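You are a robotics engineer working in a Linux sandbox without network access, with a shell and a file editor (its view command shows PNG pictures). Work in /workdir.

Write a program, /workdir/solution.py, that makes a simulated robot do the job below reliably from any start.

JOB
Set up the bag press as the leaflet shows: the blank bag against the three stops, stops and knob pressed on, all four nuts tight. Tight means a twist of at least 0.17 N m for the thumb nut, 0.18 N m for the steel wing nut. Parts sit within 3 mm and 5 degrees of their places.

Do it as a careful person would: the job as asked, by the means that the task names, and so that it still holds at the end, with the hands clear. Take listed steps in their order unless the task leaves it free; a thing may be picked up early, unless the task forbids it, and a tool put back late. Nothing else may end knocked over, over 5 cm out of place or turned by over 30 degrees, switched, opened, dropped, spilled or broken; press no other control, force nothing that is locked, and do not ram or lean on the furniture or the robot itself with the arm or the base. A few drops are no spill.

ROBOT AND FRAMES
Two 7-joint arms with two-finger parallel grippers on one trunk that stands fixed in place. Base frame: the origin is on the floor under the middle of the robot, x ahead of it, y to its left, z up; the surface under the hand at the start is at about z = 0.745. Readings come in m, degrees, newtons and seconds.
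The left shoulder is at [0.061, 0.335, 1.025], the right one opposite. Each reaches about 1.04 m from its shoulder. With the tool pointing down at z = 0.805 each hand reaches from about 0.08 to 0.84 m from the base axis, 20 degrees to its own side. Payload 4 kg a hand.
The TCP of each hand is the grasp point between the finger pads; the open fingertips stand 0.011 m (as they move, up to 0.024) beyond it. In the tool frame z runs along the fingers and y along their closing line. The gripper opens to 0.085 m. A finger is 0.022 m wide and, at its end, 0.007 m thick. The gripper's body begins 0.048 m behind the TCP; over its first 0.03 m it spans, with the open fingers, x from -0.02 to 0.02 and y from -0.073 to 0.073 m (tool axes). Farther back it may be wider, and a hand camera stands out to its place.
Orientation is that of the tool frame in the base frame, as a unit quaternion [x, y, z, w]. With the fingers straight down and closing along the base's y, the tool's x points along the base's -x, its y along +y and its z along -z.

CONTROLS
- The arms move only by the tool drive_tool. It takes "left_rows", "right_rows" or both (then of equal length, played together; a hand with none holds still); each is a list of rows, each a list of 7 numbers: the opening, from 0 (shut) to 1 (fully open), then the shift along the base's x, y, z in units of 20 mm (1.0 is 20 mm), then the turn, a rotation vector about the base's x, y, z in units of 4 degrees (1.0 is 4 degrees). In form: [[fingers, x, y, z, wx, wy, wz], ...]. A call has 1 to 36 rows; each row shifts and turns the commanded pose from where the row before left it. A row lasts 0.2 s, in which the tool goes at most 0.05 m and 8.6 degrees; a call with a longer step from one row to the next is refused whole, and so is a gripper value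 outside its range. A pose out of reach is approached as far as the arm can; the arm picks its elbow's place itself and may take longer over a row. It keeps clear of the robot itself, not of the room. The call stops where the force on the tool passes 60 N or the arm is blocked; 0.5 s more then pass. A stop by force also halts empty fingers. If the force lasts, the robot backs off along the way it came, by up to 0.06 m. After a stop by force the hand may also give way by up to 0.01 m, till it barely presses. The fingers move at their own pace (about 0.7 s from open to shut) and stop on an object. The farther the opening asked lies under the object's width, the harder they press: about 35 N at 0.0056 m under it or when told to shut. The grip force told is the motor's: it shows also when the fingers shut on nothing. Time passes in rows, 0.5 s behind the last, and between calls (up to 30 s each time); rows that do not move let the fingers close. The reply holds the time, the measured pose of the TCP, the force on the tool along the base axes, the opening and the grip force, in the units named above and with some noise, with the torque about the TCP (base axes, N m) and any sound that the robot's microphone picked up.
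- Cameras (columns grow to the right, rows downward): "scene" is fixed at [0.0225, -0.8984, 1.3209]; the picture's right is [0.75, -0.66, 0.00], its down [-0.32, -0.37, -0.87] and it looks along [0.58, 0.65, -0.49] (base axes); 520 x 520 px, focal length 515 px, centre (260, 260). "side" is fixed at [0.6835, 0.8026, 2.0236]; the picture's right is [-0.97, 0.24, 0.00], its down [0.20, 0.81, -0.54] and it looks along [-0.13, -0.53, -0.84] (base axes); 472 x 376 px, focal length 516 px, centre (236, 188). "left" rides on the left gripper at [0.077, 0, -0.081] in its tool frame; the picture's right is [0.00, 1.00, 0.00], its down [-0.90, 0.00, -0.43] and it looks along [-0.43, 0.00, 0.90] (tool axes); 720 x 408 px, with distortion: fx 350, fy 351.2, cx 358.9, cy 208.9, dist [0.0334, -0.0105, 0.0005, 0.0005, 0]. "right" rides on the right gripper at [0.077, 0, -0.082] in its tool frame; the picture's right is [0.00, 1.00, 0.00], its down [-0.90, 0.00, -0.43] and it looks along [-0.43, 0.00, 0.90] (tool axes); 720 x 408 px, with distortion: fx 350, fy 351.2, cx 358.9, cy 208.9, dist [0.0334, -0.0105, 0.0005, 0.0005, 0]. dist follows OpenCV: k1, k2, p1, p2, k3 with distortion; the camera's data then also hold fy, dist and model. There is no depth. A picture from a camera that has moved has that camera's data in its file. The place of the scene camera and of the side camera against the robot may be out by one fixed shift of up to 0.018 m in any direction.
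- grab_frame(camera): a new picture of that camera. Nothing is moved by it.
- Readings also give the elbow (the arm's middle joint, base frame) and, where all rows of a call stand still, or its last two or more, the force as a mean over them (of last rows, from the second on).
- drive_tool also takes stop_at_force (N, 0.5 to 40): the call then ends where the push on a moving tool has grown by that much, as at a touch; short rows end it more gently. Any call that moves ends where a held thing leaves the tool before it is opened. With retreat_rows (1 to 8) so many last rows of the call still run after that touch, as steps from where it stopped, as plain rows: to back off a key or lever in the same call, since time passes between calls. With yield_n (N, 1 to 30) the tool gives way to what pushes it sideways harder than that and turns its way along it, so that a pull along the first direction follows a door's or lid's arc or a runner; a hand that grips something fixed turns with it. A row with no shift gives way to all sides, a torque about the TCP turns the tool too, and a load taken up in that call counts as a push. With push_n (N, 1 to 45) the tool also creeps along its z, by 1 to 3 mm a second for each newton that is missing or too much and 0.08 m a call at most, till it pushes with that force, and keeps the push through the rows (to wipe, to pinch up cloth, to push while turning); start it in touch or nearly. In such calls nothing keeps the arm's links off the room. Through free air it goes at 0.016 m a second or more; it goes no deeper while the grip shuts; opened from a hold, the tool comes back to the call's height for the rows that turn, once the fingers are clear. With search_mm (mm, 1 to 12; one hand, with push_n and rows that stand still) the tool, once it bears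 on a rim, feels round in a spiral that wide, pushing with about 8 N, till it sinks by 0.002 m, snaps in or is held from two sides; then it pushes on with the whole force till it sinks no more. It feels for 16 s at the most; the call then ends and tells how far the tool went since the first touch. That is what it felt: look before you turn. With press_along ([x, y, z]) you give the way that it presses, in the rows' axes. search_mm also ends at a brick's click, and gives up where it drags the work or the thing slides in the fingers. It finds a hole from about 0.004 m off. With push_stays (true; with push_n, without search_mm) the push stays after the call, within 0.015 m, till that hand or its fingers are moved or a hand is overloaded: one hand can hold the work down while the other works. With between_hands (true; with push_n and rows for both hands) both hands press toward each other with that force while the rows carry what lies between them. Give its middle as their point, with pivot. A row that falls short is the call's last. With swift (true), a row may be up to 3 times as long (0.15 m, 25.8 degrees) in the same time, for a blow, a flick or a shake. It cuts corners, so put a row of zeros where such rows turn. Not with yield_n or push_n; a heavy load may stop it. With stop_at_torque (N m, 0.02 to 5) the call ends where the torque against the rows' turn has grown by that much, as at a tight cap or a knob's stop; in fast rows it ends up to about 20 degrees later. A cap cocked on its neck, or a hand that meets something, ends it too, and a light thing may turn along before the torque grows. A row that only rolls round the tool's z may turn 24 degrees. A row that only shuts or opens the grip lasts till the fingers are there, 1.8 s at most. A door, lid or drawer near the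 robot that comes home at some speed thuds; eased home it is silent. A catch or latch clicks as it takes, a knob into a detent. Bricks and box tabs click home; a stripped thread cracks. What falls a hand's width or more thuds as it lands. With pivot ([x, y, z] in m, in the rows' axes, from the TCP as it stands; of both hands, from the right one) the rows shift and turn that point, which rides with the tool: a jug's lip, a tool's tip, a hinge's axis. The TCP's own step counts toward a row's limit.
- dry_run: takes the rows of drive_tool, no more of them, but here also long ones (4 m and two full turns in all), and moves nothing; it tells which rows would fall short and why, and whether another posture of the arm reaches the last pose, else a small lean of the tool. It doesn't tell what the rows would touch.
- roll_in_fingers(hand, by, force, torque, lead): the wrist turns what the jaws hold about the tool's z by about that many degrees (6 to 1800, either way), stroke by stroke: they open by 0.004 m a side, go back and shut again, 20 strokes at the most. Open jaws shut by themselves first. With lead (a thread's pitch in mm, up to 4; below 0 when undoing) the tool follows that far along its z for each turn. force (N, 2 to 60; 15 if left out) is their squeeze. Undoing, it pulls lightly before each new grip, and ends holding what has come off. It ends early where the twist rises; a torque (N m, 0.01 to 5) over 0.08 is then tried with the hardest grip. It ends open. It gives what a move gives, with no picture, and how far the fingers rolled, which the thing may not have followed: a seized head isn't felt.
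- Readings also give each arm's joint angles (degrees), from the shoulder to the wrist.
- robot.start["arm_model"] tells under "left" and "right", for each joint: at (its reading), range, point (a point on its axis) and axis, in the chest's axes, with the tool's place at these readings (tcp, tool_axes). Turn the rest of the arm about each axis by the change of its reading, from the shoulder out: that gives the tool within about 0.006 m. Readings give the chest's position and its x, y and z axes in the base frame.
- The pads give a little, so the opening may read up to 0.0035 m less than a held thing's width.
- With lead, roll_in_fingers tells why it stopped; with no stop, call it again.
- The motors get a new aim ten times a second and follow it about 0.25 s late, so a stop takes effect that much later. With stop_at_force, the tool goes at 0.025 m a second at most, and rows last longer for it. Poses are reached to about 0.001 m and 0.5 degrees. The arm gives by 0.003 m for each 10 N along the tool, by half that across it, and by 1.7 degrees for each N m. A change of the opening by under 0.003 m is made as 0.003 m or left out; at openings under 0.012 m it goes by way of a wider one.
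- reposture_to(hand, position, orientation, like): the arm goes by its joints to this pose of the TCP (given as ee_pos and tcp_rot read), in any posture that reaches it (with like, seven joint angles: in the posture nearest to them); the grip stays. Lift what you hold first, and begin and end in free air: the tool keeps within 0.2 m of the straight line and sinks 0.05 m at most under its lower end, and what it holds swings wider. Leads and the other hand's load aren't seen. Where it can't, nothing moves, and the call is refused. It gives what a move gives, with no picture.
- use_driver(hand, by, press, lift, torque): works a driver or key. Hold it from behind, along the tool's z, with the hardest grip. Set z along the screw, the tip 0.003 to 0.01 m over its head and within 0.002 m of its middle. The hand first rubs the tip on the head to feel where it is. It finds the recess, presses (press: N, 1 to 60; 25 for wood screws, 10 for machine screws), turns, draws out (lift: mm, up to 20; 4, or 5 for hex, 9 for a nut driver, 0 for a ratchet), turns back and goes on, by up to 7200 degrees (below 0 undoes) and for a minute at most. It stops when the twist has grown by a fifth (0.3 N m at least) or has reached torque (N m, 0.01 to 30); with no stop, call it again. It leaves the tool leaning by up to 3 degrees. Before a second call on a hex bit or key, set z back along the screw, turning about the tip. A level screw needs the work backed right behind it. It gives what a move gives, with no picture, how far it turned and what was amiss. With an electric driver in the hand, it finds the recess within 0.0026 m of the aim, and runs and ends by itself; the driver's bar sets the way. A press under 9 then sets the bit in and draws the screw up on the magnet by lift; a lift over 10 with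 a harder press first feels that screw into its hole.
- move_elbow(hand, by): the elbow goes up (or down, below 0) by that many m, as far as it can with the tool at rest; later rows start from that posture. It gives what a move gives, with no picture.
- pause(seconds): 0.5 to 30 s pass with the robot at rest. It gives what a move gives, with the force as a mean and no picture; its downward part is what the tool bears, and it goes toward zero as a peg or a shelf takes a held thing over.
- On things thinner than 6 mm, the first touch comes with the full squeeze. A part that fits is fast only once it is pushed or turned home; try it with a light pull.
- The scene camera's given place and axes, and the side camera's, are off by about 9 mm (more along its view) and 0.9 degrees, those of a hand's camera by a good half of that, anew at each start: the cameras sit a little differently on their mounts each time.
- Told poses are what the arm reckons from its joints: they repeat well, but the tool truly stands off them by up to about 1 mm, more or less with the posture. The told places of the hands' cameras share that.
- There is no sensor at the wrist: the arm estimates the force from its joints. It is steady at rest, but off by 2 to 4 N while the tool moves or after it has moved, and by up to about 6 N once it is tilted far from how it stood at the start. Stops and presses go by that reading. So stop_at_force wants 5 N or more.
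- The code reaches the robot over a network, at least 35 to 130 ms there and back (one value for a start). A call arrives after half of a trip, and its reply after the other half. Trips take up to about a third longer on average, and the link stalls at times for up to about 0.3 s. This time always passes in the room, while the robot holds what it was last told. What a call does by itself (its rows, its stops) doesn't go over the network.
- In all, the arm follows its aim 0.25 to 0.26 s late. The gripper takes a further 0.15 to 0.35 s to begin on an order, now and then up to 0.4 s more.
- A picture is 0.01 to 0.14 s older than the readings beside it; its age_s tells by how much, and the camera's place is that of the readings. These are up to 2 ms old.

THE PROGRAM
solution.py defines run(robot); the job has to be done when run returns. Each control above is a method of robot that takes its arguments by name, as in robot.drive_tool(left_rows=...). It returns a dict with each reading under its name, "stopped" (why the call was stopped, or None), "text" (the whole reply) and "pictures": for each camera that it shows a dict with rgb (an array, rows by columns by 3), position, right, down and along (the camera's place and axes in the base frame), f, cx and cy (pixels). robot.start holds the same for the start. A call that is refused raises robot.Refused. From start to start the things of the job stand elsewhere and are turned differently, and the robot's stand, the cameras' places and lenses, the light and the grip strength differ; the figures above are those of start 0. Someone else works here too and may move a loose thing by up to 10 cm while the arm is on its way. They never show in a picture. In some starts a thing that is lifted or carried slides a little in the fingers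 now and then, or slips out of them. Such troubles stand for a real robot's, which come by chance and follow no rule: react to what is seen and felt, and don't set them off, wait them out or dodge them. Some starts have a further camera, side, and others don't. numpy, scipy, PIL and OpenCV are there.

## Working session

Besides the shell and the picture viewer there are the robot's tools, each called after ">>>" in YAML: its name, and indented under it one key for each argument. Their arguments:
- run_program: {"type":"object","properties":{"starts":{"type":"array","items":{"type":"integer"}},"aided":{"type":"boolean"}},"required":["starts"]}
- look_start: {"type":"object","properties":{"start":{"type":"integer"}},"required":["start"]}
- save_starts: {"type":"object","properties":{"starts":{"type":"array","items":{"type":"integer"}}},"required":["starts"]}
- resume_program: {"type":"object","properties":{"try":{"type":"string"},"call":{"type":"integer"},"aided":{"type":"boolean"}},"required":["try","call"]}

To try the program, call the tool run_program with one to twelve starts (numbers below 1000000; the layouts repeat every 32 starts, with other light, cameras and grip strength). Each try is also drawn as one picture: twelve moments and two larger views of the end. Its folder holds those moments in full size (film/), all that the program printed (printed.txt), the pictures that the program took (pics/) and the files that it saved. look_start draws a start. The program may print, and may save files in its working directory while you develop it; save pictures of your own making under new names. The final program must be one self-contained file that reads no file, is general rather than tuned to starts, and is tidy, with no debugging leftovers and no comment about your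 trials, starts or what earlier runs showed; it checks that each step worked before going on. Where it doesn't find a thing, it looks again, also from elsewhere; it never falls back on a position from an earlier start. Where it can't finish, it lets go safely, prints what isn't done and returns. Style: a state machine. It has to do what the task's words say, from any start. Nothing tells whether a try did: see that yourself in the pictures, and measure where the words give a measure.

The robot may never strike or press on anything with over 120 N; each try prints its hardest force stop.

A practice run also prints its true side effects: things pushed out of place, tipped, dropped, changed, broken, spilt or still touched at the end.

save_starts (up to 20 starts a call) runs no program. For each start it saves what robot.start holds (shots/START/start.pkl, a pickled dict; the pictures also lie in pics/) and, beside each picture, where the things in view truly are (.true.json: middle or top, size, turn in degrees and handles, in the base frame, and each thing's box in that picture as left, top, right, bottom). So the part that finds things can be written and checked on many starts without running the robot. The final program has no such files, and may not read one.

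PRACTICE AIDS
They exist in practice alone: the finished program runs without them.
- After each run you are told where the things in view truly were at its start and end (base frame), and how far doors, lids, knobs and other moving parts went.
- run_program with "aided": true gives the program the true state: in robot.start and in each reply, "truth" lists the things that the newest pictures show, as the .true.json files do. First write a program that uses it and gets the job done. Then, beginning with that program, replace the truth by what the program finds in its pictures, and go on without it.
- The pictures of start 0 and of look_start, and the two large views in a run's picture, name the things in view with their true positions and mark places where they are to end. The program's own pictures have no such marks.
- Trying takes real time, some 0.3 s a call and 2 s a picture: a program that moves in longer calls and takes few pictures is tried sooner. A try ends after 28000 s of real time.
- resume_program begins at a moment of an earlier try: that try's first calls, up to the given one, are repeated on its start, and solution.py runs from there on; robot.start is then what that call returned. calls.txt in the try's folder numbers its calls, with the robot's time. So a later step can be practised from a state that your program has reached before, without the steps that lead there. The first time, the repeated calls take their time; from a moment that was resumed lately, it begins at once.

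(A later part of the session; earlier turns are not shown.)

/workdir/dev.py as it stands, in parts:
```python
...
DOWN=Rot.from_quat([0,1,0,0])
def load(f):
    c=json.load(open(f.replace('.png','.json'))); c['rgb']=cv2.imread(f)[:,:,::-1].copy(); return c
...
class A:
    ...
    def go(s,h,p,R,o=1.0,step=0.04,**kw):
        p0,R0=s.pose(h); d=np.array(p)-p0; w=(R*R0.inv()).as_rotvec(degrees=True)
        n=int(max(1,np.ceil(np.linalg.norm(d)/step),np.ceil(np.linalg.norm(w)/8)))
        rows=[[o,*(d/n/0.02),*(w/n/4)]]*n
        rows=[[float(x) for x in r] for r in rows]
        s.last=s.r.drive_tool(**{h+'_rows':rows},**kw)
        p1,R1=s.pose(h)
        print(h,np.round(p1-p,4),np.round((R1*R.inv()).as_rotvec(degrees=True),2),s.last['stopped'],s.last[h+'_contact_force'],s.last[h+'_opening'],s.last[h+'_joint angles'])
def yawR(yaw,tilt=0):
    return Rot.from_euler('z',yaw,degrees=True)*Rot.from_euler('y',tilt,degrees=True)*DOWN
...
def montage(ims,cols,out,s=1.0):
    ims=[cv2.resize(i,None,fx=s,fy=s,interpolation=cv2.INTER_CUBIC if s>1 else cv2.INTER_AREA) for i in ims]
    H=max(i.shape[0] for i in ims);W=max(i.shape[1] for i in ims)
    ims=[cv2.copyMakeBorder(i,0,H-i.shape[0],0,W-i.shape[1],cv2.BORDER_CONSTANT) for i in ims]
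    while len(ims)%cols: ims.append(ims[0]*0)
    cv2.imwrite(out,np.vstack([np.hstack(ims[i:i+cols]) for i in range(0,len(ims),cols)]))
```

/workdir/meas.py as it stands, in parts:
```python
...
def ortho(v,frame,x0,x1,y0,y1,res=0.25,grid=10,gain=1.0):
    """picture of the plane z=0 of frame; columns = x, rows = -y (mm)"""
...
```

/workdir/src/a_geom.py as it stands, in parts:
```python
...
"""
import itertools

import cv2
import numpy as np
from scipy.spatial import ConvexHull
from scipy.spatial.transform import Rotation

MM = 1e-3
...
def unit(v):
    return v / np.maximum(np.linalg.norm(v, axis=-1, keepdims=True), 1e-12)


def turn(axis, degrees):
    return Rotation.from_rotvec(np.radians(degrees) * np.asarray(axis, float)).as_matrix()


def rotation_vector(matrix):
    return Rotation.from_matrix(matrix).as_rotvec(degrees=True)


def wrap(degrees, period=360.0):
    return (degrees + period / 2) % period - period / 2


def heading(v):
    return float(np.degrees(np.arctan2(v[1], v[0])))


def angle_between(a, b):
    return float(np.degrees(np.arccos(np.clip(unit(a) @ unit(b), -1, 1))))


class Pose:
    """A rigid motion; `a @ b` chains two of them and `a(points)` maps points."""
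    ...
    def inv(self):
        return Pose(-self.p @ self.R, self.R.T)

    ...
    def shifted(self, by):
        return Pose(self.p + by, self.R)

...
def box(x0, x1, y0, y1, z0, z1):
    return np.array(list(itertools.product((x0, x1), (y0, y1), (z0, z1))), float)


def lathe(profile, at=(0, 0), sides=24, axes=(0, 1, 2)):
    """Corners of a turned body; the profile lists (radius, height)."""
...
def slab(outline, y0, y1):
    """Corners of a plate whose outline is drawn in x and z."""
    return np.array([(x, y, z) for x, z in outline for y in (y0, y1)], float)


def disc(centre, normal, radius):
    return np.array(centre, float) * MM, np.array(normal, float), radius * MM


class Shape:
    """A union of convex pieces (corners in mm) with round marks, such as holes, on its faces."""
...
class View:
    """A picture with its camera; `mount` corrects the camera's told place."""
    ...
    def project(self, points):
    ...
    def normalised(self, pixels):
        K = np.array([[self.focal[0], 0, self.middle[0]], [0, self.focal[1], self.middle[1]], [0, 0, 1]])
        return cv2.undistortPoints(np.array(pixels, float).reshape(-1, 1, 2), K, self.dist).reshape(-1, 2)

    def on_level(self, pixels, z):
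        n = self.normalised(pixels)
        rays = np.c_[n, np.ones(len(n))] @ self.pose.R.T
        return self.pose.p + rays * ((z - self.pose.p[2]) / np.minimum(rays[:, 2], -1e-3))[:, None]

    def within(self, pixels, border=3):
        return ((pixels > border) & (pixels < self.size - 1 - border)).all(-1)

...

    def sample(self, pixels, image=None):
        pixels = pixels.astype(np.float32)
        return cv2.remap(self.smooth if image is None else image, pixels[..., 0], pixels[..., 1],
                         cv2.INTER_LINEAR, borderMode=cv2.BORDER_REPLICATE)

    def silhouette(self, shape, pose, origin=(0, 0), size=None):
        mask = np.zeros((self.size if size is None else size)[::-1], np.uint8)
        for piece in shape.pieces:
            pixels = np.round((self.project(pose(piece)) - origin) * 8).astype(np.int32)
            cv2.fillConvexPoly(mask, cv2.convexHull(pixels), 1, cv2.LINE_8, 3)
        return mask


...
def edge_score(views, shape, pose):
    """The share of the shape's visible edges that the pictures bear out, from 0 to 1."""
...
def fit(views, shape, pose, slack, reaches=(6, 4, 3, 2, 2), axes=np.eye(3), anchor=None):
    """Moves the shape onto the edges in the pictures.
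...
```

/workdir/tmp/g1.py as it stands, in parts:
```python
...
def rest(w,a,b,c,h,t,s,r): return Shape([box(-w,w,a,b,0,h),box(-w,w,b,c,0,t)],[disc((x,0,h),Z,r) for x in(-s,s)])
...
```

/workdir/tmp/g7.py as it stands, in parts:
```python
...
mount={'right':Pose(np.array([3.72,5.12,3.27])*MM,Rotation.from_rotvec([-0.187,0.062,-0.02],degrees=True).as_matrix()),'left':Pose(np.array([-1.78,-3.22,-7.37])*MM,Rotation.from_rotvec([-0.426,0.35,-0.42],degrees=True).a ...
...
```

View /workdir/tmp/a.png

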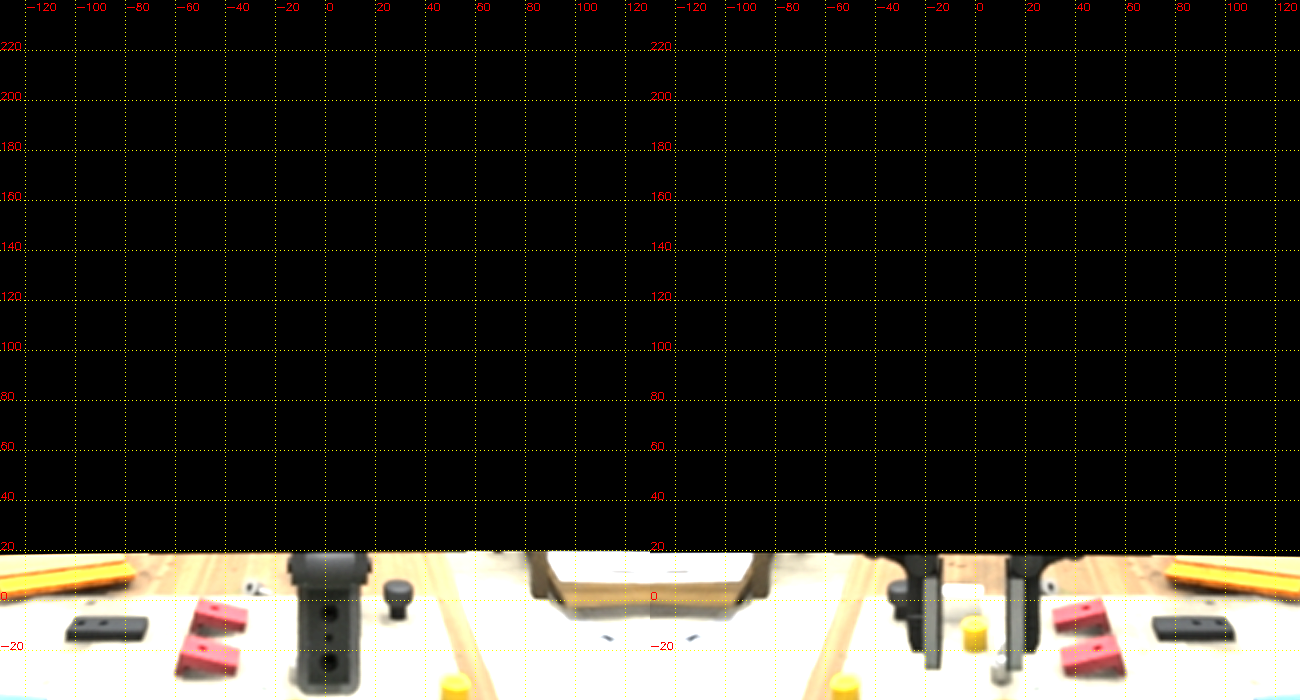

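```bash
cd /workdir; cat > solution.py <<'E'
import sys,time; sys.path.insert(0,'/workdir')
from dev import *
def run(robot):
    a=A(robot)
    a.go('right',[0.5,-0.2,0.9],DOWN)
    a.go('left',[0.45,0.2,1.05],yawR(90)); a.go('left',[0.5,0.10,1.03],Rot.from_euler('x',-72,degrees=True)*yawR(90))
    a.go('left',[0.5,0.10,0.98],Rot.from_euler('x',-100,degrees=True)*yawR(90))
    robot.grab_frame(camera='left')
    a.go('right',[0.5,-0.2,0.9],yawR(-90)); robot.grab_frame(camera='left')
    a.go('right',[0.5,-0.2,0.9],yawR(-90),0.3); robot.grab_frame(camera='left')
    a.go('right',[0.5,-0.2,0.9],yawR(0),0.3); robot.grab_frame(camera='left')
E
```

```text
(no output)
```

>>> run_program:
  starts: [0]

```text
start 0: the program ran to its end; ended at 16 s after 11 calls; force stops 0; side effects: none; picture: runs/007_start0/film.png
truly, at the start (base frame, m): screen rest middle [0.611, -0.254, 0.765], turned 60.0 degrees; screen rest middle [0.49, -0.466, 0.765], turned -176.0 degrees; hinge block middle [0.827, -0.33, 0.764], turned 106.0 degrees; hinge block middle [0.693, -0.301, 0.764], turned 83.0 degrees; hinge bar middle [0.688, 0.282, 0.776], turned -90.0 degrees; hinge keeper middle [0.814, -0.412, 0.758], turned 20.0 degrees; hinge keeper middle [0.66, -0.431, 0.758], turned -90.0 degrees; flat paper bag middle [0.754, 0.29, 0.815], turned -90.0 degrees; small printing screen middle [0.523, 0.371, 0.768], turned 98.0 degrees; clamp jaw middle [0.579, -0.382, 0.759], turned -90.0 degrees; clamp jaw middle [0.579, -0.444, 0.759], turned -90.0 degrees; small squeegee middle [0.729, -0.536, 0.759], turned -147.0 degrees; register stop middle [0.417, -0.273, 0.763], turned -64.0 degrees; register stop middle [0.42, -0.334, 0.763], turned 60.0 degrees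; register stop middle [0.5, -0.412, 0.763], turned -141.0 degrees; thumb nut middle [0.517, -0.245, 0.762], turned -90.0 degrees
truly, at the end (base frame, m): screen rest middle [0.611, -0.254, 0.765], turned 60.0 degrees; screen rest middle [0.49, -0.466, 0.765], turned -176.0 degrees; hinge block middle [0.827, -0.33, 0.764], turned 106.0 degrees; hinge block middle [0.693, -0.301, 0.764], turned 83.0 degrees; hinge bar middle [0.688, 0.282, 0.776], turned -90.0 degrees; hinge keeper middle [0.814, -0.412, 0.758], turned 20.0 degrees; hinge keeper middle [0.66, -0.431, 0.758], turned -90.0 degrees; flat paper bag middle [0.754, 0.29, 0.815], turned -90.0 degrees; small printing screen middle [0.523, 0.371, 0.768], turned 98.0 degrees; clamp jaw middle [0.579, -0.382, 0.759], turned -90.0 degrees; clamp jaw middle [0.579, -0.444, 0.759], turned -90.0 degrees; small squeegee middle [0.729, -0.536, 0.759], turned -147.0 degrees; register stop middle [0.417, -0.273, 0.763], turned -64.0 degrees; register stop middle [0.42, -0.334, 0.763], turned 60.0 degrees; register stop middle [0.5, -0.412, 0.763], turned -141.0 degrees; thumb nut middle [0.517, -0.245, 0.762], turned -90.0 degrees
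right [-0.0001  0.0005 -0.0002] [0. 0. 0.] None [-0.5, -0.1, 1.2] 0.0852 [-21.4, 47.4, -67.3, 95.3, 46.4, 69.8, 123.3]
left [-0.0005  0.      0.0003] [-0.24  0.08 -0.08] None [-0.1, 0.1, -1.5] 0.0852 [7.8, 15.1, -13.6, 88.5, 3.4, 76.8, 68.4]
left [ 0.0003 -0.0003 -0.0006] [ 0.28  0.02 -0.11] None [-0.1, 1.4, -2.4] 0.0852 [-26.3, 38.8, -27.0, 104.1, -62.4, 67.4, 134.2]
left [-0.0005  0.0005 -0.0003] [0.08 0.09 0.39] None [-1.0, 0.8, -4.8] 0.0852 [-31.2, 67.4, -32.4, 104.3, -68.9, 75.7, 159.4]
right [ 0.0001 -0.0006  0.0002] [-0.16 -0.   -0.16] None [-0.9, -0.7, -0.7] 0.0852 [-12.5, 37.1, -45.9, 95.7, 30.1, 60.3, 46.9]
right [-0.0005  0.0004 -0.0003] [ 0.41 -0.08 -0.  ] None [-0.8, -0.2, 0.0] 0.026 [-12.8, 37.1, -46.1, 95.9, 29.9, 59.8, 47.1]
right [-0.0003  0.0007 -0.0008] [ 0.   -0.23  0.46] None [0.8, -1.3, -0.3] 0.026 [-21.6, 47.7, -67.7, 95.6, 46.9, 69.8, 123.2]
```

```bash
cd /workdir; cat > tmp/g8.py <<'E'
from meas import *
import glob
sys.path.insert(0,'tmp')
from g7 import mount
fs=sorted(glob.glob('runs/007_start0/pics/*left.png'))[1:]
D=Rotation.from_quat([0,1,0,0]).as_matrix()
ims=[]
for f,yaw,R,x in ((fs[3],0,np.array([X,-Z,Y]).T,(-60,130)),(fs[1],-90,np.array([Y,-Z,-X]).T,(-90,90)),(fs[2],-90,np.array([Y,-Z,-X]).T,(-90,90))):
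    v=View(load(f),mount['left']); ims.append(ortho(v,Pose((0.5,-0.2,0.9),turn(Z,yaw)@D)@Pose(R=R),*x,-40,260,0.4,20,1.6))
montage(ims,3,'tmp/a.png')
E
./py tmp/g8.py
```

```text
(no output)
```

View /workdir/tmp/a.png

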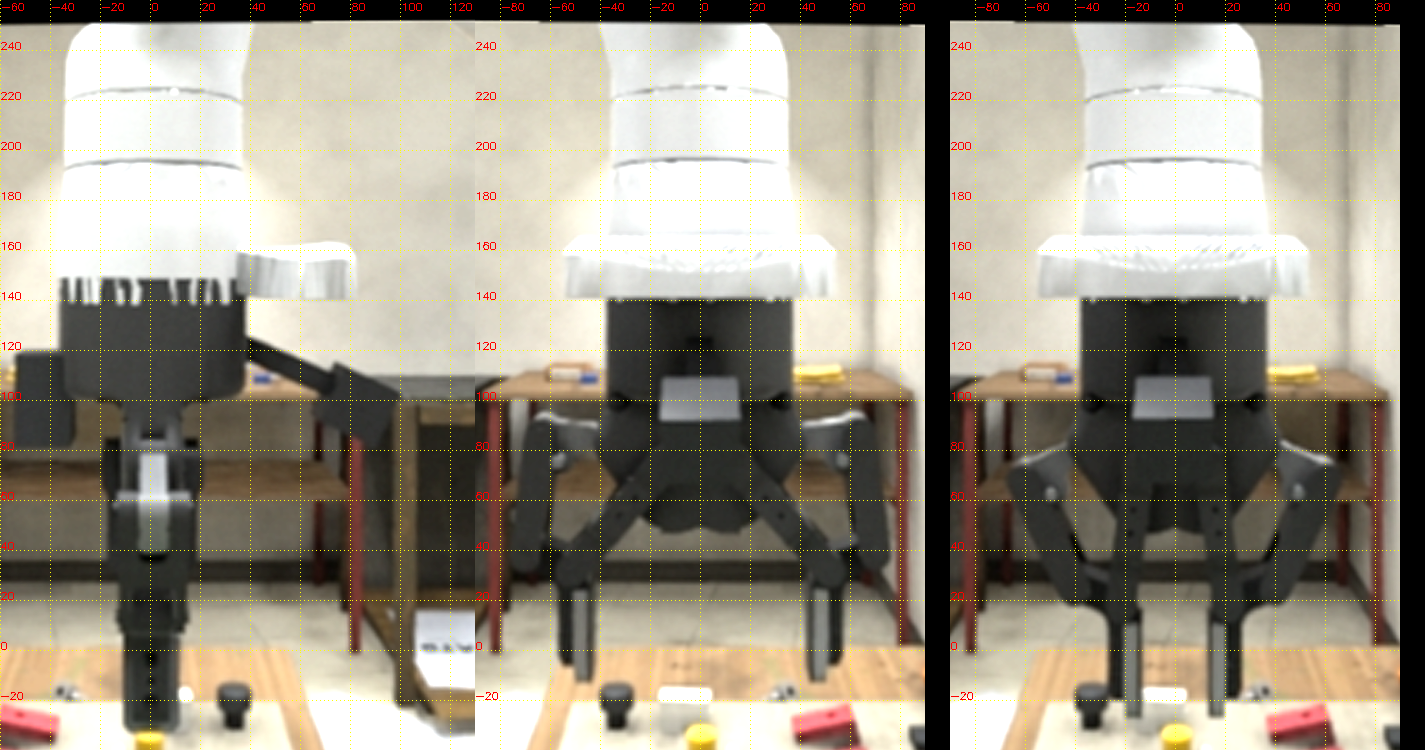

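```bash
cd /workdir
cat > src/b_shapes.py <<'E'


# ---------------------------------------------------------------- the things, measured in mm

def pin(x, y, radius, top, foot=0.0):
    return lathe([(radius, foot), (radius, top - 2.2), (radius - 1.2, top)], (x, y), 16)


def trough(length, width, height, inner_length, inner_width, y=0.0):
    a, b, c, d = length / 2, width / 2, inner_length / 2, inner_width / 2
    return [box(-a, a, y - b, y - d, 0, height), box(-a, a, y + d, y + b, 0, height),
            box(-a, -c, y - d, y + d, 0, height), box(c, a, y - d, y + d, 0, height)]


def bores(places, bottom, top, radius):
    return [disc((x, y, z), normal, radius) for x, y in places for z, normal in ((top, Z), (bottom, -Z))]


# The plate's frame lies in the middle of its top: x to the robot's right, y away from the robot.
STOP_PINS = [(-135, 1.3), (-122, -68.2), (122, -68.2)]
REST_PLACES = [(-83, -103.7), (83, -103.7)]
HINGE_STUDS = [(-118, 122.5), (118, 122.5)]
SLOT_Y = -138
PLATE_THICKNESS = 18 * MM
PLATE_PINS = ([pin(x, y, 3, 9) for x, y in STOP_PINS]
              + [pin(x + dx, y, 2.5, 14) for x, y in REST_PLACES for dx in (-8, 8)]
              + [pin(x, y + dy, 2.9, top) for x, y in HINGE_STUDS for dy, top in ((0, 40), (17, 28))])
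PLATE_BODY = [box(-146, 146, -150.4, 150.4, -18, 0)] + trough(126, 22, 18, 114, 8.6, SLOT_Y)
PLATE_SHAPE = Shape(PLATE_BODY, step=3)
PINS_SHAPE = Shape(PLATE_PINS, step=1)

WING = [(6, 3.9), (14.5, 8.6), (19.7, 18), (17, 23), (10, 21), (5.7, 12)]
BAR_STUDS = [(-55, 8), (55, 8)]
SCREEN_PIN = (0, -85)

STOP_SHAPE = Shape([lathe([(8.9, 0), (8.9, 17.8)])], [disc((0, 0, 0), -Z, 3)])
REST_SHAPE = Shape([box(-16, 16, -8, 8, 0, 22), box(-16, 16, 8, 25, 0, 3)], bores([(-8, 0), (8, 0)], 0, 22, 2.8))
BLOCK_SHAPE = Shape([box(-12, 12, -11.5, 25.5, 0, 21), box(-12, 12, -20.7, -11.5, 0, 10),
                     box(-12, 12, -30.5, -20.7, 0, 21)], bores([(0, 0), (0, 17)], 0, 21, 3.3))
KEEPER_SHAPE = Shape([box(-12, 12, -31, 25, 0, 9)], bores([(0, 0), (0, 17)], 0, 9, 3.3))
THUMB_NUT_SHAPE = Shape([lathe([(11.8, 5.2), (11.8, 16)]), lathe([(6, 0), (6, 5.2)])], bores([(0, 0)], 0, 16, 3.1))
JAW_SHAPE = Shape([box(-12, 12, -26, 14, 0, 8.3), box(-12, 12, 8.6, 14, -8.3, 0)], bores([(0, 0)], 0, 8.3, 3.3))
WING_NUT_SHAPE = Shape([lathe([(7.5, 0), (7.5, 12)]), slab(WING, -1.7, 1.7), slab([(-x, z) for x, z in WING], -1.7, 1.7)],
                       bores([(0, 0)], 0, 12, 3))
KNOB_SHAPE = Shape([lathe([(10, 12), (12, 14), (12, 23.7), (11.3, 25.3), (9.7, 26)]), lathe([(7, 0), (7, 12)])],
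                   [disc((0, 0, 0), -Z, 3)])
BAR_SHAPE = Shape([box(-105, 105, 0, 16, 0, 22), box(-105, 105, -20, 0, 0, 3), box(-105, -101, -20, 0, 3, 12),
                   box(101, 105, -20, 0, 3, 12), lathe([(3, -129), (3, 129)], (8.3, 13.8), 16, (1, 2, 0))]
                  + [pin(x, y, 2.9, 44, 22) for x, y in BAR_STUDS], step=2.5)
SCREEN_SHAPE = Shape(trough(200, 190, 20, 160, 150) + [box(-80, 80, -75, 75, 0, 0.5), pin(*SCREEN_PIN, 3, 29, 20)], step=3)
SQUEEGEE_SHAPE = Shape([box(-56, 56, -9, 9, 26, 66), box(-55, 55, -3, 3, 0, 26)], step=2.5)
HOLDER_SHAPE = Shape(trough(128, 22.5, 17, 116, 8.6), step=2.5)

# The hand, in the tool's frame.
DOWN = np.diag([-1.0, 1.0, -1.0])
FULL_OPENING = 0.085
CAMERA = Pose((0.077, 0, -0.081), np.array([[0, -0.903, -0.43], [1, 0, 0], [0, -0.43, 0.903]]))
SHOULDER = np.array([0.061, 0.335, 1.025])
WRIST_BEHIND = 0.3095
PALM = [(-19, 19, -42, 42, -100, -47), (-38, 38, -38, 38, -330, -98), (35, 101, -15, 15, -122, -80),
        (-55, -30, -15, 15, -122, -80), (35, 83, -50, 50, -165, -139)]


def fingertip(opening):
    """How far the fingertips stand beyond the TCP."""
    return (np.sqrt(57.2 ** 2 - (opening / MM / 2 - 6.5) ** 2) - 33.0) * MM


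def hand_boxes(opening):
    """Boxes (x0, x1, y0, y1, z0, z1) round the hand: pads, their backing, the links, then the rest."""
    g, tip = opening / MM / 2, fingertip(opening) / MM
    half = [(-11, 11, g, g + 6.5, tip - 38, tip), (-10, 10, g + 6.5, g + 13.5, tip - 38, tip - 6.5),
            (-19, 19, g - 2, g + 34, -100, tip - 36), (-14, 14, 0, max(68, g + 34), -100, tip - 62)]
    mirrored = [[b, (b[0], b[1], -b[3], -b[2], b[4], b[5])] for b in half]
    return np.array([b for pair in mirrored for b in pair] + PALM) * MM


@functools.cache
def pad_shape(opening_mm):
    g, tip = opening_mm / 2, fingertip(opening_mm * MM) / MM
    edge = [(11, tip - 37), (11, tip - 5.5), (9.4, tip - 1.6), (5.5, tip)]
    outline = edge + [(-x, z) for x, z in edge]
    return Shape([slab(outline, g, g + 6.3), slab(outline, -g - 6.3, -g)])


@functools.cache
def finger_shape(opening_mm):
    """All of the fingers that the hand's own camera can see."""
    boxes = hand_boxes(opening_mm * MM)[2:6] / MM
    return Shape([p / MM for p in pad_shape(opening_mm).pieces] + [box(*b) for b in boxes], step=20)
E
sed -i 's/^import itertools/import functools\nimport itertools/; s/^import numpy as np/import numpy as np\nfrom scipy import sparse\nfrom scipy.sparse.linalg import spsolve/' src/a_geom.py
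cat > src/c_arm.py <<'E'


# ---------------------------------------------------------------- the arms

def tool_rotation(yaw, lean=(0, 0, 0)):
    """The tool pointing down, turned by yaw and then leant by a level rotation vector."""
    return Rotation.from_rotvec(lean, degrees=True).as_matrix() @ turn(Z, yaw) @ DOWN


def yaw_and_lean(R):
    lean = unit(np.cross(-Z, R[:, 2])) * angle_between(-Z, R[:, 2])
    return heading(-Rotation.from_rotvec(lean, degrees=True).inv().apply(R[:, 0])), lean


class Arm:
    """One arm with its gripper and its camera."""

    WIND_RANGE = (-335, 25)

    def __init__(self, robot, side):
        self.robot, self.side = robot, side
        self.mirror = 1 if side == "right" else -1
        self.shoulder = SHOULDER * (1, -self.mirror, 1)
        self.read(robot.start)
        self.aim = self.pose
        self.yaw = yaw_and_lean(self.pose.R)[0]
        self.asked_opening = self.opening
        self.told_camera = self.pose.inv @ View(robot.start["pictures"][side]).told
        self.mount = Pose()
        self.pads = Pose()

    def read(self, reply):
        value = lambda name: np.array(reply[f"{self.side}_{name}"], float)
        self.reply = reply
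        self.pose = Pose(value("ee_pos"), Rotation.from_quat(value("tcp_rot")).as_matrix())
        self.opening, self.force = float(value("opening")), value("contact_force")

    def wind(self, pose, yaw=None):
        """How far the wrist is wound at this pose; without a yaw, the winding that its range allows."""
        bearing = heading(pose.p - WRIST_BEHIND * pose.R[:, 2] - self.shoulder)
        if yaw is not None:
            return self.mirror * (yaw - bearing)
        return (self.mirror * (yaw_and_lean(pose.R)[0] - bearing) - self.WIND_RANGE[0]) % 360 + self.WIND_RANGE[0]

    def course(self, waypoints, pace=0.045, swing=8.0, start=None):
        """Poses from the aim through the waypoints, a row apart, each with its unwrapped yaw."""
        here, yaw = start or (self.aim, self.yaw)
        steps = []
        for there in waypoints:
            lean = yaw_and_lean(here.R)[1]
            new_yaw, new_lean = yaw_and_lean(there.R)
            new_yaw = yaw + wrap(new_yaw - yaw)
            if abs(new_yaw - yaw) > 45 or not -355 < self.wind(there, new_yaw) < 45:
                new_yaw += 360 * round(self.mirror * (self.wind(there) - self.wind(there, new_yaw)) / 360)
            sweep = np.hypot(new_yaw - yaw, 0) + np.linalg.norm(new_lean - lean)
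            count = int(np.ceil(max(np.linalg.norm(there.p - here.p) / pace, sweep / swing, 1e-6)))
            for s in np.arange(1, count + 1) / count:
                part_yaw = yaw + s * (new_yaw - yaw)
                steps.append((Pose(here.p + s * (there.p - here.p), tool_rotation(part_yaw, lean + s * (new_lean - lean))), part_yaw))
            here, yaw = there, new_yaw
        return steps

    def rows(self, start, poses):
        return [[float(np.clip(self.asked_opening / FULL_OPENING, 0, 1)), *((b.p - a.p) / 0.02).tolist(),
                 *(rotation_vector(b.R @ a.R.T) / 4).tolist()] for a, b in zip([start] + poses, poses)]

    def drive(self, rows, **options):
        self.read(self.robot.drive_tool(**{f"{self.side}_rows": rows}, **options))
        return self.reply["stopped"]

    def take_pose_as_aim(self):
        self.yaw += wrap(yaw_and_lean(self.pose.R)[0] - self.yaw)
        self.aim = self.pose

    def move(self, *waypoints, opening=None, pace=0.045, swing=8.0):
        """Goes through the waypoints in free air; tells whether it arrived."""
        if opening is not None:
            self.asked_opening = opening
        steps = self.course(waypoints, pace, swing)
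        for first in range(0, len(steps), 36):
            chunk = steps[first:first + 36]
            if self.drive(self.rows(self.aim, [pose for pose, _ in chunk])):
                self.yaw = min(chunk, key=lambda s: distance(s[0], self.pose))[1]
                self.take_pose_as_aim()
                return False
            self.aim, self.yaw = chunk[-1]
        miss = distance(self.aim, self.pose)
        if miss > 2.5 * MM:
            self.take_pose_as_aim()
        return miss < 4 * MM

    def set_opening(self, opening):
        self.asked_opening = opening
        self.drive(self.rows(self.aim, [self.aim]))

    def picture(self):
        return self.robot.grab_frame(camera=self.side)["pictures"][self.side]

    def view(self, picture, opening=None):
        view = View(picture, self.mount)
        view.hand = view.told @ self.told_camera.inv @ self.pads
        view.blockers = [(finger_shape(round((opening or self.opening) / MM)), view.hand, 0.6 * MM)]
        return view

    def look(self):
        return self.view(self.picture())


def distance(a, b):
    """One figure for how far two poses lie apart: a degree counts as a millimetre."""
    return np.linalg.norm(a.p - b.p) + np.linalg.norm(rotation_vector(a.R @ b.R.T)) * MM
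E
cat > src/d_calib.py <<'E'


# ---------------------------------------------------------------- calibrating a hand camera

class Chart:
    """A level patch of the room, seen from straight above: rows run along x, columns along y."""

    def __init__(self, low, high, z, cell):
        self.low, self.z, self.cell = np.array(low[:2], float), z, cell
        self.shape = tuple(np.ceil((np.array(high[:2]) - self.low) / cell).astype(int))

    def points(self, cells):
        """From (column, row) to the room."""
        cells = np.asarray(cells, float)
        return np.concatenate([self.low + cells[..., ::-1] * self.cell, np.full(cells.shape[:-1] + (1,), self.z)], -1)

    def draw(self, view):
        """The picture laid onto the patch, and where it truly covers it."""
        grid = np.stack(np.meshgrid(np.arange(self.shape[1]), np.arange(self.shape[0])), -1).astype(np.float32)
        coarse = view.project(self.points(np.stack(np.meshgrid(*(np.arange(0, n + 8, 8) for n in self.shape[::-1])), -1)))
        pixels = cv2.remap(coarse.astype(np.float32), grid[..., 0] / 8, grid[..., 1] / 8, cv2.INTER_LINEAR)
        return view.sample(pixels, view.rgb), (view.sample(pixels, view.open_area()) > 0) & view.within(pixels)


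def find_pads(arm, pictures, slack):
    """The open finger pads' pose in the camera's own frame; they alone stay sharp in the mean picture."""
    mean = dict(pictures[0], rgb=np.mean([p["rgb"] for p in pictures], 0),
                position=np.zeros(3), right=X, down=Y, along=Z)
    views, shape = [View(mean)], pad_shape(round(arm.opening / MM))
    expected = (arm.told_camera @ arm.mount).inv
    shifts = np.arange(-2, 3) * 4 * MM if slack[0] > 3 else [0]
    tries = [fit(views, shape, expected.shifted((a, b, 0)), slack, (12, 8, 5, 3, 2, 2), anchor=expected)
             for a in shifts for b in shifts]
    best = max(tries, key=lambda pose: edge_score(views, shape, pose))
    return best, edge_score(views, shape, best)


def feature_tracks(views, level):
    """Spots that show in several pictures: for each sighting its picture, its spot and its pixel."""
    found = []
    for view in views:
        reach = view.on_level([(0, 0), (719, 0), (160, 300), (560, 300)], level)
        chart = Chart(np.maximum(reach.min(0), view.pose.p - 0.35), np.minimum(reach.max(0), view.pose.p + 0.35), level, 0.7 * MM)
        image, covered = chart.draw(view)
        inner = cv2.erode(covered.astype(np.uint8), np.ones((15, 15), np.uint8))
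        keys, looks = cv2.SIFT_create(1200, contrastThreshold=0.008).detectAndCompute(cv2.cvtColor(image, cv2.COLOR_RGB2GRAY), inner)
        keep = [i for i, key in enumerate(keys) if 2.5 < key.size < 20]
        found.append((chart.points(np.reshape([keys[i].pt for i in keep], (-1, 2))), looks[keep] if keep else np.zeros((0, 128))))
    links = []
    starts = np.cumsum([0] + [len(places) for places, _ in found])
    for (i, (places, looks)), (j, (others, other_looks)) in itertools.combinations(enumerate(found), 2):
        if min(len(places), len(others)) > 1:
            unlike = cdist(looks, other_looks) + 1e4 * (cdist(places, others) > 0.02)
            best, second = np.partition(unlike, 1, axis=1)[:, :2].T
            links += [(starts[i] + a, starts[j] + unlike[a].argmin()) for a in np.flatnonzero((best < 170) & (best < 0.7 * second))]
    links = np.reshape(links, (-1, 2)).astype(int)
    graph = sparse.coo_matrix((np.ones(len(links)), links.T), shape=(starts[-1],) * 2)
    spot = connected_components(graph, directed=False)[1]
    picture = np.repeat(np.arange(len(views)), np.diff(starts))
    count = np.bincount(spot)
    distinct = np.bincount(np.unique(np.c_[spot, picture], axis=0)[:, 0])
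    keep = ((count > 1) & (count == distinct))[spot]
    places = np.vstack([places for places, _ in found])
    return picture[keep], np.unique(spot[keep], return_inverse=True)[1], places[keep]


def adjust_mount(views, mount, level):
    """Bundle adjustment: the mount under which all pictures agree, and the spots that they share."""
    picture, spot, places = feature_tracks(views, level)
    if len(spot) < 30:
        return mount, np.zeros((0, 3))
    seen = np.vstack([v.normalised(v.project(places[picture == i])) for i, v in enumerate(views) if (picture == i).any()])
    origins = np.array([(v.told @ mount).p for v in views])[picture]
    rotations = np.array([(v.told @ mount).R for v in views])[picture]
    spots = np.stack([np.bincount(spot, places[:, k]) for k in range(3)], 1) / np.bincount(spot)[:, None]
    first_spot = 6 + 6 * len(views)
    columns = np.c_[np.tile(np.arange(6), (len(spot), 1)), 6 + 6 * picture[:, None] + np.arange(6), first_spot + 3 * spot[:, None] + np.arange(3)]
    spread = np.r_[[1.5 * MM] * 3, [0.008] * 3, np.tile([0.4 * MM] * 3 + [0.0006] * 3, len(views)), np.full(spots.size, 0.02)]

    def misses(u):
        local = np.einsum("nij,ni->nj", rotations, spots[spot] + u[:, 12:] - origins - u[:, 6:9]) - u[:, :3]
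        local = Rotation.from_rotvec(-u[:, 3:6] - u[:, 9:12]).apply(local)
        return ((local[:, :2] / local[:, 2:] - seen) * views[0].focal).ravel()

    x = np.zeros(len(spread))
    for scale in (10, 6, 4, 2, 1, 0.7, 0.5, 0.5):
        miss = misses(x[columns])
        slopes = np.stack([(misses(x[columns] + 1e-6 * e) - miss) / 1e-6 for e in np.eye(15)], 1)
        J = sparse.csr_matrix((slopes.ravel(), (np.repeat(np.arange(len(miss)), 15), np.repeat(columns, 2, 0).ravel())), (len(miss), len(x)))
        error = np.linalg.norm(miss.reshape(-1, 2), axis=1)
        weight = np.repeat(1 / (1 + (error / scale) ** 2) ** 2, 2) / 0.3 ** 2
        x -= spsolve((J.T @ sparse.diags(weight) @ J + sparse.diags(spread ** -2.0)).tocsc(), J.T @ (weight * miss) + x / spread ** 2)
    sound = (np.bincount(spot, error > 1) == 0) & (np.bincount(spot) > 2)
    return mount @ Pose(x[:3], Rotation.from_rotvec(x[3:6]).as_matrix()), (spots + x[first_spot:].reshape(-1, 3))[sound]


def calibrate(arm, pictures, level):
    """Finds where the camera truly sits on the hand, and where the pads truly are; returns the shared spots."""
    pads, score = find_pads(arm, pictures, (6, 6, 6, 0.3, 0.3, 0.5))
    if score > 0.3:
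        arm.mount = arm.told_camera.inv @ pads.inv
    arm.mount, spots = adjust_mount([arm.view(p) for p in pictures], arm.mount, level)
    pads, score = find_pads(arm, pictures, (2, 2, 2, 0.01, 0.01, 0.01))
    if score > 0.3:
        arm.pads = Pose((arm.told_camera @ arm.mount @ pads).p)
    return spots
E
python3 - <<'E'
s=open('/workdir/src/a_geom.py').read()
s=s.replace("from scipy.sparse.linalg import spsolve","from scipy.sparse.csgraph import connected_components\nfrom scipy.sparse.linalg import spsolve").replace("from scipy.spatial.transform","from scipy.spatial.distance import cdist\nfrom scipy.spatial.transform")
s+=""
s=s.replace('''    def sample(self, pixels''','''    def open_area(self):
        """The pixels that no known thing in the way covers."""
        covered = np.zeros(self.size[::-1], np.uint8)
        for shape, pose, _ in self.blockers:
            covered |= self.silhouette(shape, pose)
        return 1 - cv2.dilate(covered, np.ones((7, 7), np.uint8))

    def sample(self, pixels''')
open('/workdir/src/a_geom.py','w').write(s)
E
cat > build.py <<'E'
import glob,sys
s=''.join(open(f).read() for f in sorted(glob.glob('/workdir/src/*.py')))
open('/workdir/lib.py','w').write(s)
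if len(sys.argv)>1: s+='\n\n'+open(sys.argv[1]).read()
open('/workdir/solution.py','w').write(s)
E
mkdir -p exp; cat > exp/survey.py <<'E'
def run(robot):
    import pickle,json,glob
    R,L=Arm(robot,'right'),Arm(robot,'left')
    px,py=None,None
    for t in robot.start['truth']['things'] if isinstance(robot.start['truth'],dict) else robot.start['truth']:
        if t['name']=='flat paper bag': px,py=t['centre'][0]-0.159,t['centre'][1]-0.32
    out={'start':robot.start,'right':[],'left':[]}
    def shot(a,x,y,z,yaw,lean=0):
        ok=a.move(Pose((x,y,z),tool_rotation(yaw,(0,lean,0))))
        if not ok: print('MISS',a.side,x,y,yaw,a.reply['stopped'])
        out[a.side].append((a.picture(),a.pose.p,a.pose.R))
    shot(L,0.40,0.28,1.12,0); shot(R,0.40,-0.22,1.12,0)
    for dx in (-0.16,-0.02,0.12): shot(R,px+dx,py-0.35,0.97,0)
    shot(R,px+0.02,py-0.40,0.97,-90)
    shot(R,px+0.10,py-0.35,0.97,-180,-10); shot(R,px-0.06,py-0.33,0.97,-180,0)
    shot(R,px,py-0.06,0.97,-180,0)
    R.move(Pose((0.35,-0.5,1.05),tool_rotation(-180)))
    shot(L,px-0.14,py+0.30,1.0,0); shot(L,px+0.04,py+0.33,1.0,0); shot(L,px,py+0.36,1.0,90); shot(L,px+0.09,py+0.33,1.02,180,-10); shot(L,px-0.03,py+0.10,1.0,180)
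    pickle.dump(out,open('survey.pkl','wb'))
E
python3 build.py exp/survey.py; ./py -c "
import time; t=time.time()
import lib; print(time.time()-t,[round(lib.fingertip(o/1e3)*1e3,1) for o in (85,68,51,38,25,17,8,0)])"
```

```text
0.8737239837646484 [np.float64(11.5), np.float64(17.2), np.float64(21.0), np.float64(22.8), np.float64(23.9), np.float64(24.2), np.float64(24.1), np.float64(23.8)]
```

>>> run_program:
  starts: [34,36]
  aided: true

```text
start 34: the program ran to its end; ended at 37 s after 29 calls; force stops 0; side effects: none; picture: runs/008_start34/film.png
truly, at the start (base frame, m): screen rest middle [0.568, -0.281, 0.765], turned -35.0 degrees; screen rest middle [0.425, -0.579, 0.761], turned -24.0 degrees; hinge block middle [0.652, -0.365, 0.764], turned -107.0 degrees; hinge block middle [0.794, -0.375, 0.764], turned 22.0 degrees; hinge bar middle [0.688, 0.232, 0.776], turned -90.0 degrees; hinge keeper middle [0.644, -0.536, 0.758], turned 36.0 degrees; hinge keeper middle [0.646, -0.415, 0.758], turned -80.0 degrees; flat paper bag middle [0.754, 0.24, 0.815], turned -90.0 degrees; small printing screen middle [0.521, 0.247, 0.768], turned -125.0 degrees; clamp jaw middle [0.579, -0.432, 0.759], turned -90.0 degrees; clamp jaw middle [0.579, -0.494, 0.759], turned -90.0 degrees; small squeegee middle [0.728, -0.457, 0.787], turned -87.0 degrees; register stop middle [0.478, -0.316, 0.763], turned -87.0 degrees; register stop middle [0.42, -0.351, 0.763], turned 31.0 degrees; register stop middle [0.484, -0.402, 0.763], turned -149.0 degrees; thumb nut middle [0.517, -0.295, 0.762], turned -90.0 degrees
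truly, at the end (base frame, m): screen rest middle [0.568, -0.281, 0.765], turned -35.0 degrees; screen rest middle [0.425, -0.579, 0.761], turned -24.0 degrees; hinge block middle [0.652, -0.365, 0.764], turned -107.0 degrees; hinge block middle [0.794, -0.375, 0.764], turned 22.0 degrees; hinge bar middle [0.688, 0.232, 0.776], turned -90.0 degrees; hinge keeper middle [0.644, -0.536, 0.758], turned 36.0 degrees; hinge keeper middle [0.646, -0.415, 0.758], turned -80.0 degrees; flat paper bag middle [0.754, 0.24, 0.815], turned -90.0 degrees; small printing screen middle [0.521, 0.247, 0.768], turned -125.0 degrees; clamp jaw middle [0.579, -0.432, 0.759], turned -90.0 degrees; clamp jaw middle [0.579, -0.494, 0.759], turned -90.0 degrees; small squeegee middle [0.728, -0.457, 0.787], turned -87.0 degrees; register stop middle [0.478, -0.316, 0.763], turned -87.0 degrees; register stop middle [0.42, -0.351, 0.763], turned 31.0 degrees; register stop middle [0.484, -0.402, 0.763], turned -149.0 degrees; thumb nut middle [0.517, -0.295, 0.762], turned -90.0 degrees

start 36: the program ran to its end; ended at 36 s after 29 calls; force stops 0; side effects: none; picture: runs/008_start36/film.png
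truly, at the start (base frame, m): screen rest middle [0.662, -0.425, 0.765], turned 3.0 degrees; screen rest middle [0.26, -0.208, 0.765], turned 101.0 degrees; hinge block middle [0.578, -0.267, 0.764], turned -112.0 degrees; hinge block middle [0.51, -0.357, 0.764], turned -90.0 degrees; hinge bar middle [0.704, 0.254, 0.776], turned 78.0 degrees; hinge keeper middle [0.573, -0.532, 0.758], turned 25.0 degrees; hinge keeper middle [0.5, -0.441, 0.758], turned -48.0 degrees; flat paper bag middle [0.604, 0.24, 0.815], turned -90.0 degrees; small printing screen middle [0.363, 0.268, 0.768], turned -99.0 degrees; clamp jaw middle [0.429, -0.432, 0.759], turned -90.0 degrees; clamp jaw middle [0.429, -0.494, 0.759], turned -90.0 degrees; small squeegee middle [0.597, -0.39, 0.789], turned -90.0 degrees; register stop middle [0.308, -0.278, 0.763], turned 39.0 degrees; register stop middle [0.31, -0.357, 0.763], turned -90.0 degrees; register stop middle [0.241, -0.404, 0.754], turned 87.0 degrees; thumb nut middle [0.352, -0.309, 0.762], turned -34.0 degrees
truly, at the end (base frame, m): screen rest middle [0.662, -0.425, 0.765], turned 3.0 degrees; screen rest middle [0.26, -0.208, 0.765], turned 101.0 degrees; hinge block middle [0.578, -0.267, 0.764], turned -112.0 degrees; hinge block middle [0.51, -0.357, 0.764], turned -90.0 degrees; hinge bar middle [0.704, 0.254, 0.776], turned 78.0 degrees; hinge keeper middle [0.573, -0.532, 0.758], turned 25.0 degrees; hinge keeper middle [0.5, -0.441, 0.758], turned -48.0 degrees; flat paper bag middle [0.604, 0.24, 0.815], turned -90.0 degrees; small printing screen middle [0.363, 0.268, 0.768], turned -99.0 degrees; clamp jaw middle [0.429, -0.432, 0.759], turned -90.0 degrees; clamp jaw middle [0.429, -0.494, 0.759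], turned -90.0 degrees; small squeegee middle [0.597, -0.39, 0.789], turned -90.0 degrees; register stop middle [0.308, -0.278, 0.763], turned 39.0 degrees; register stop middle [0.31, -0.357, 0.763], turned -90.0 degrees; register stop middle [0.241, -0.404, 0.754], turned 87.0 degrees; thumb nut middle [0.352, -0.309, 0.762], turned -34.0 degrees
```

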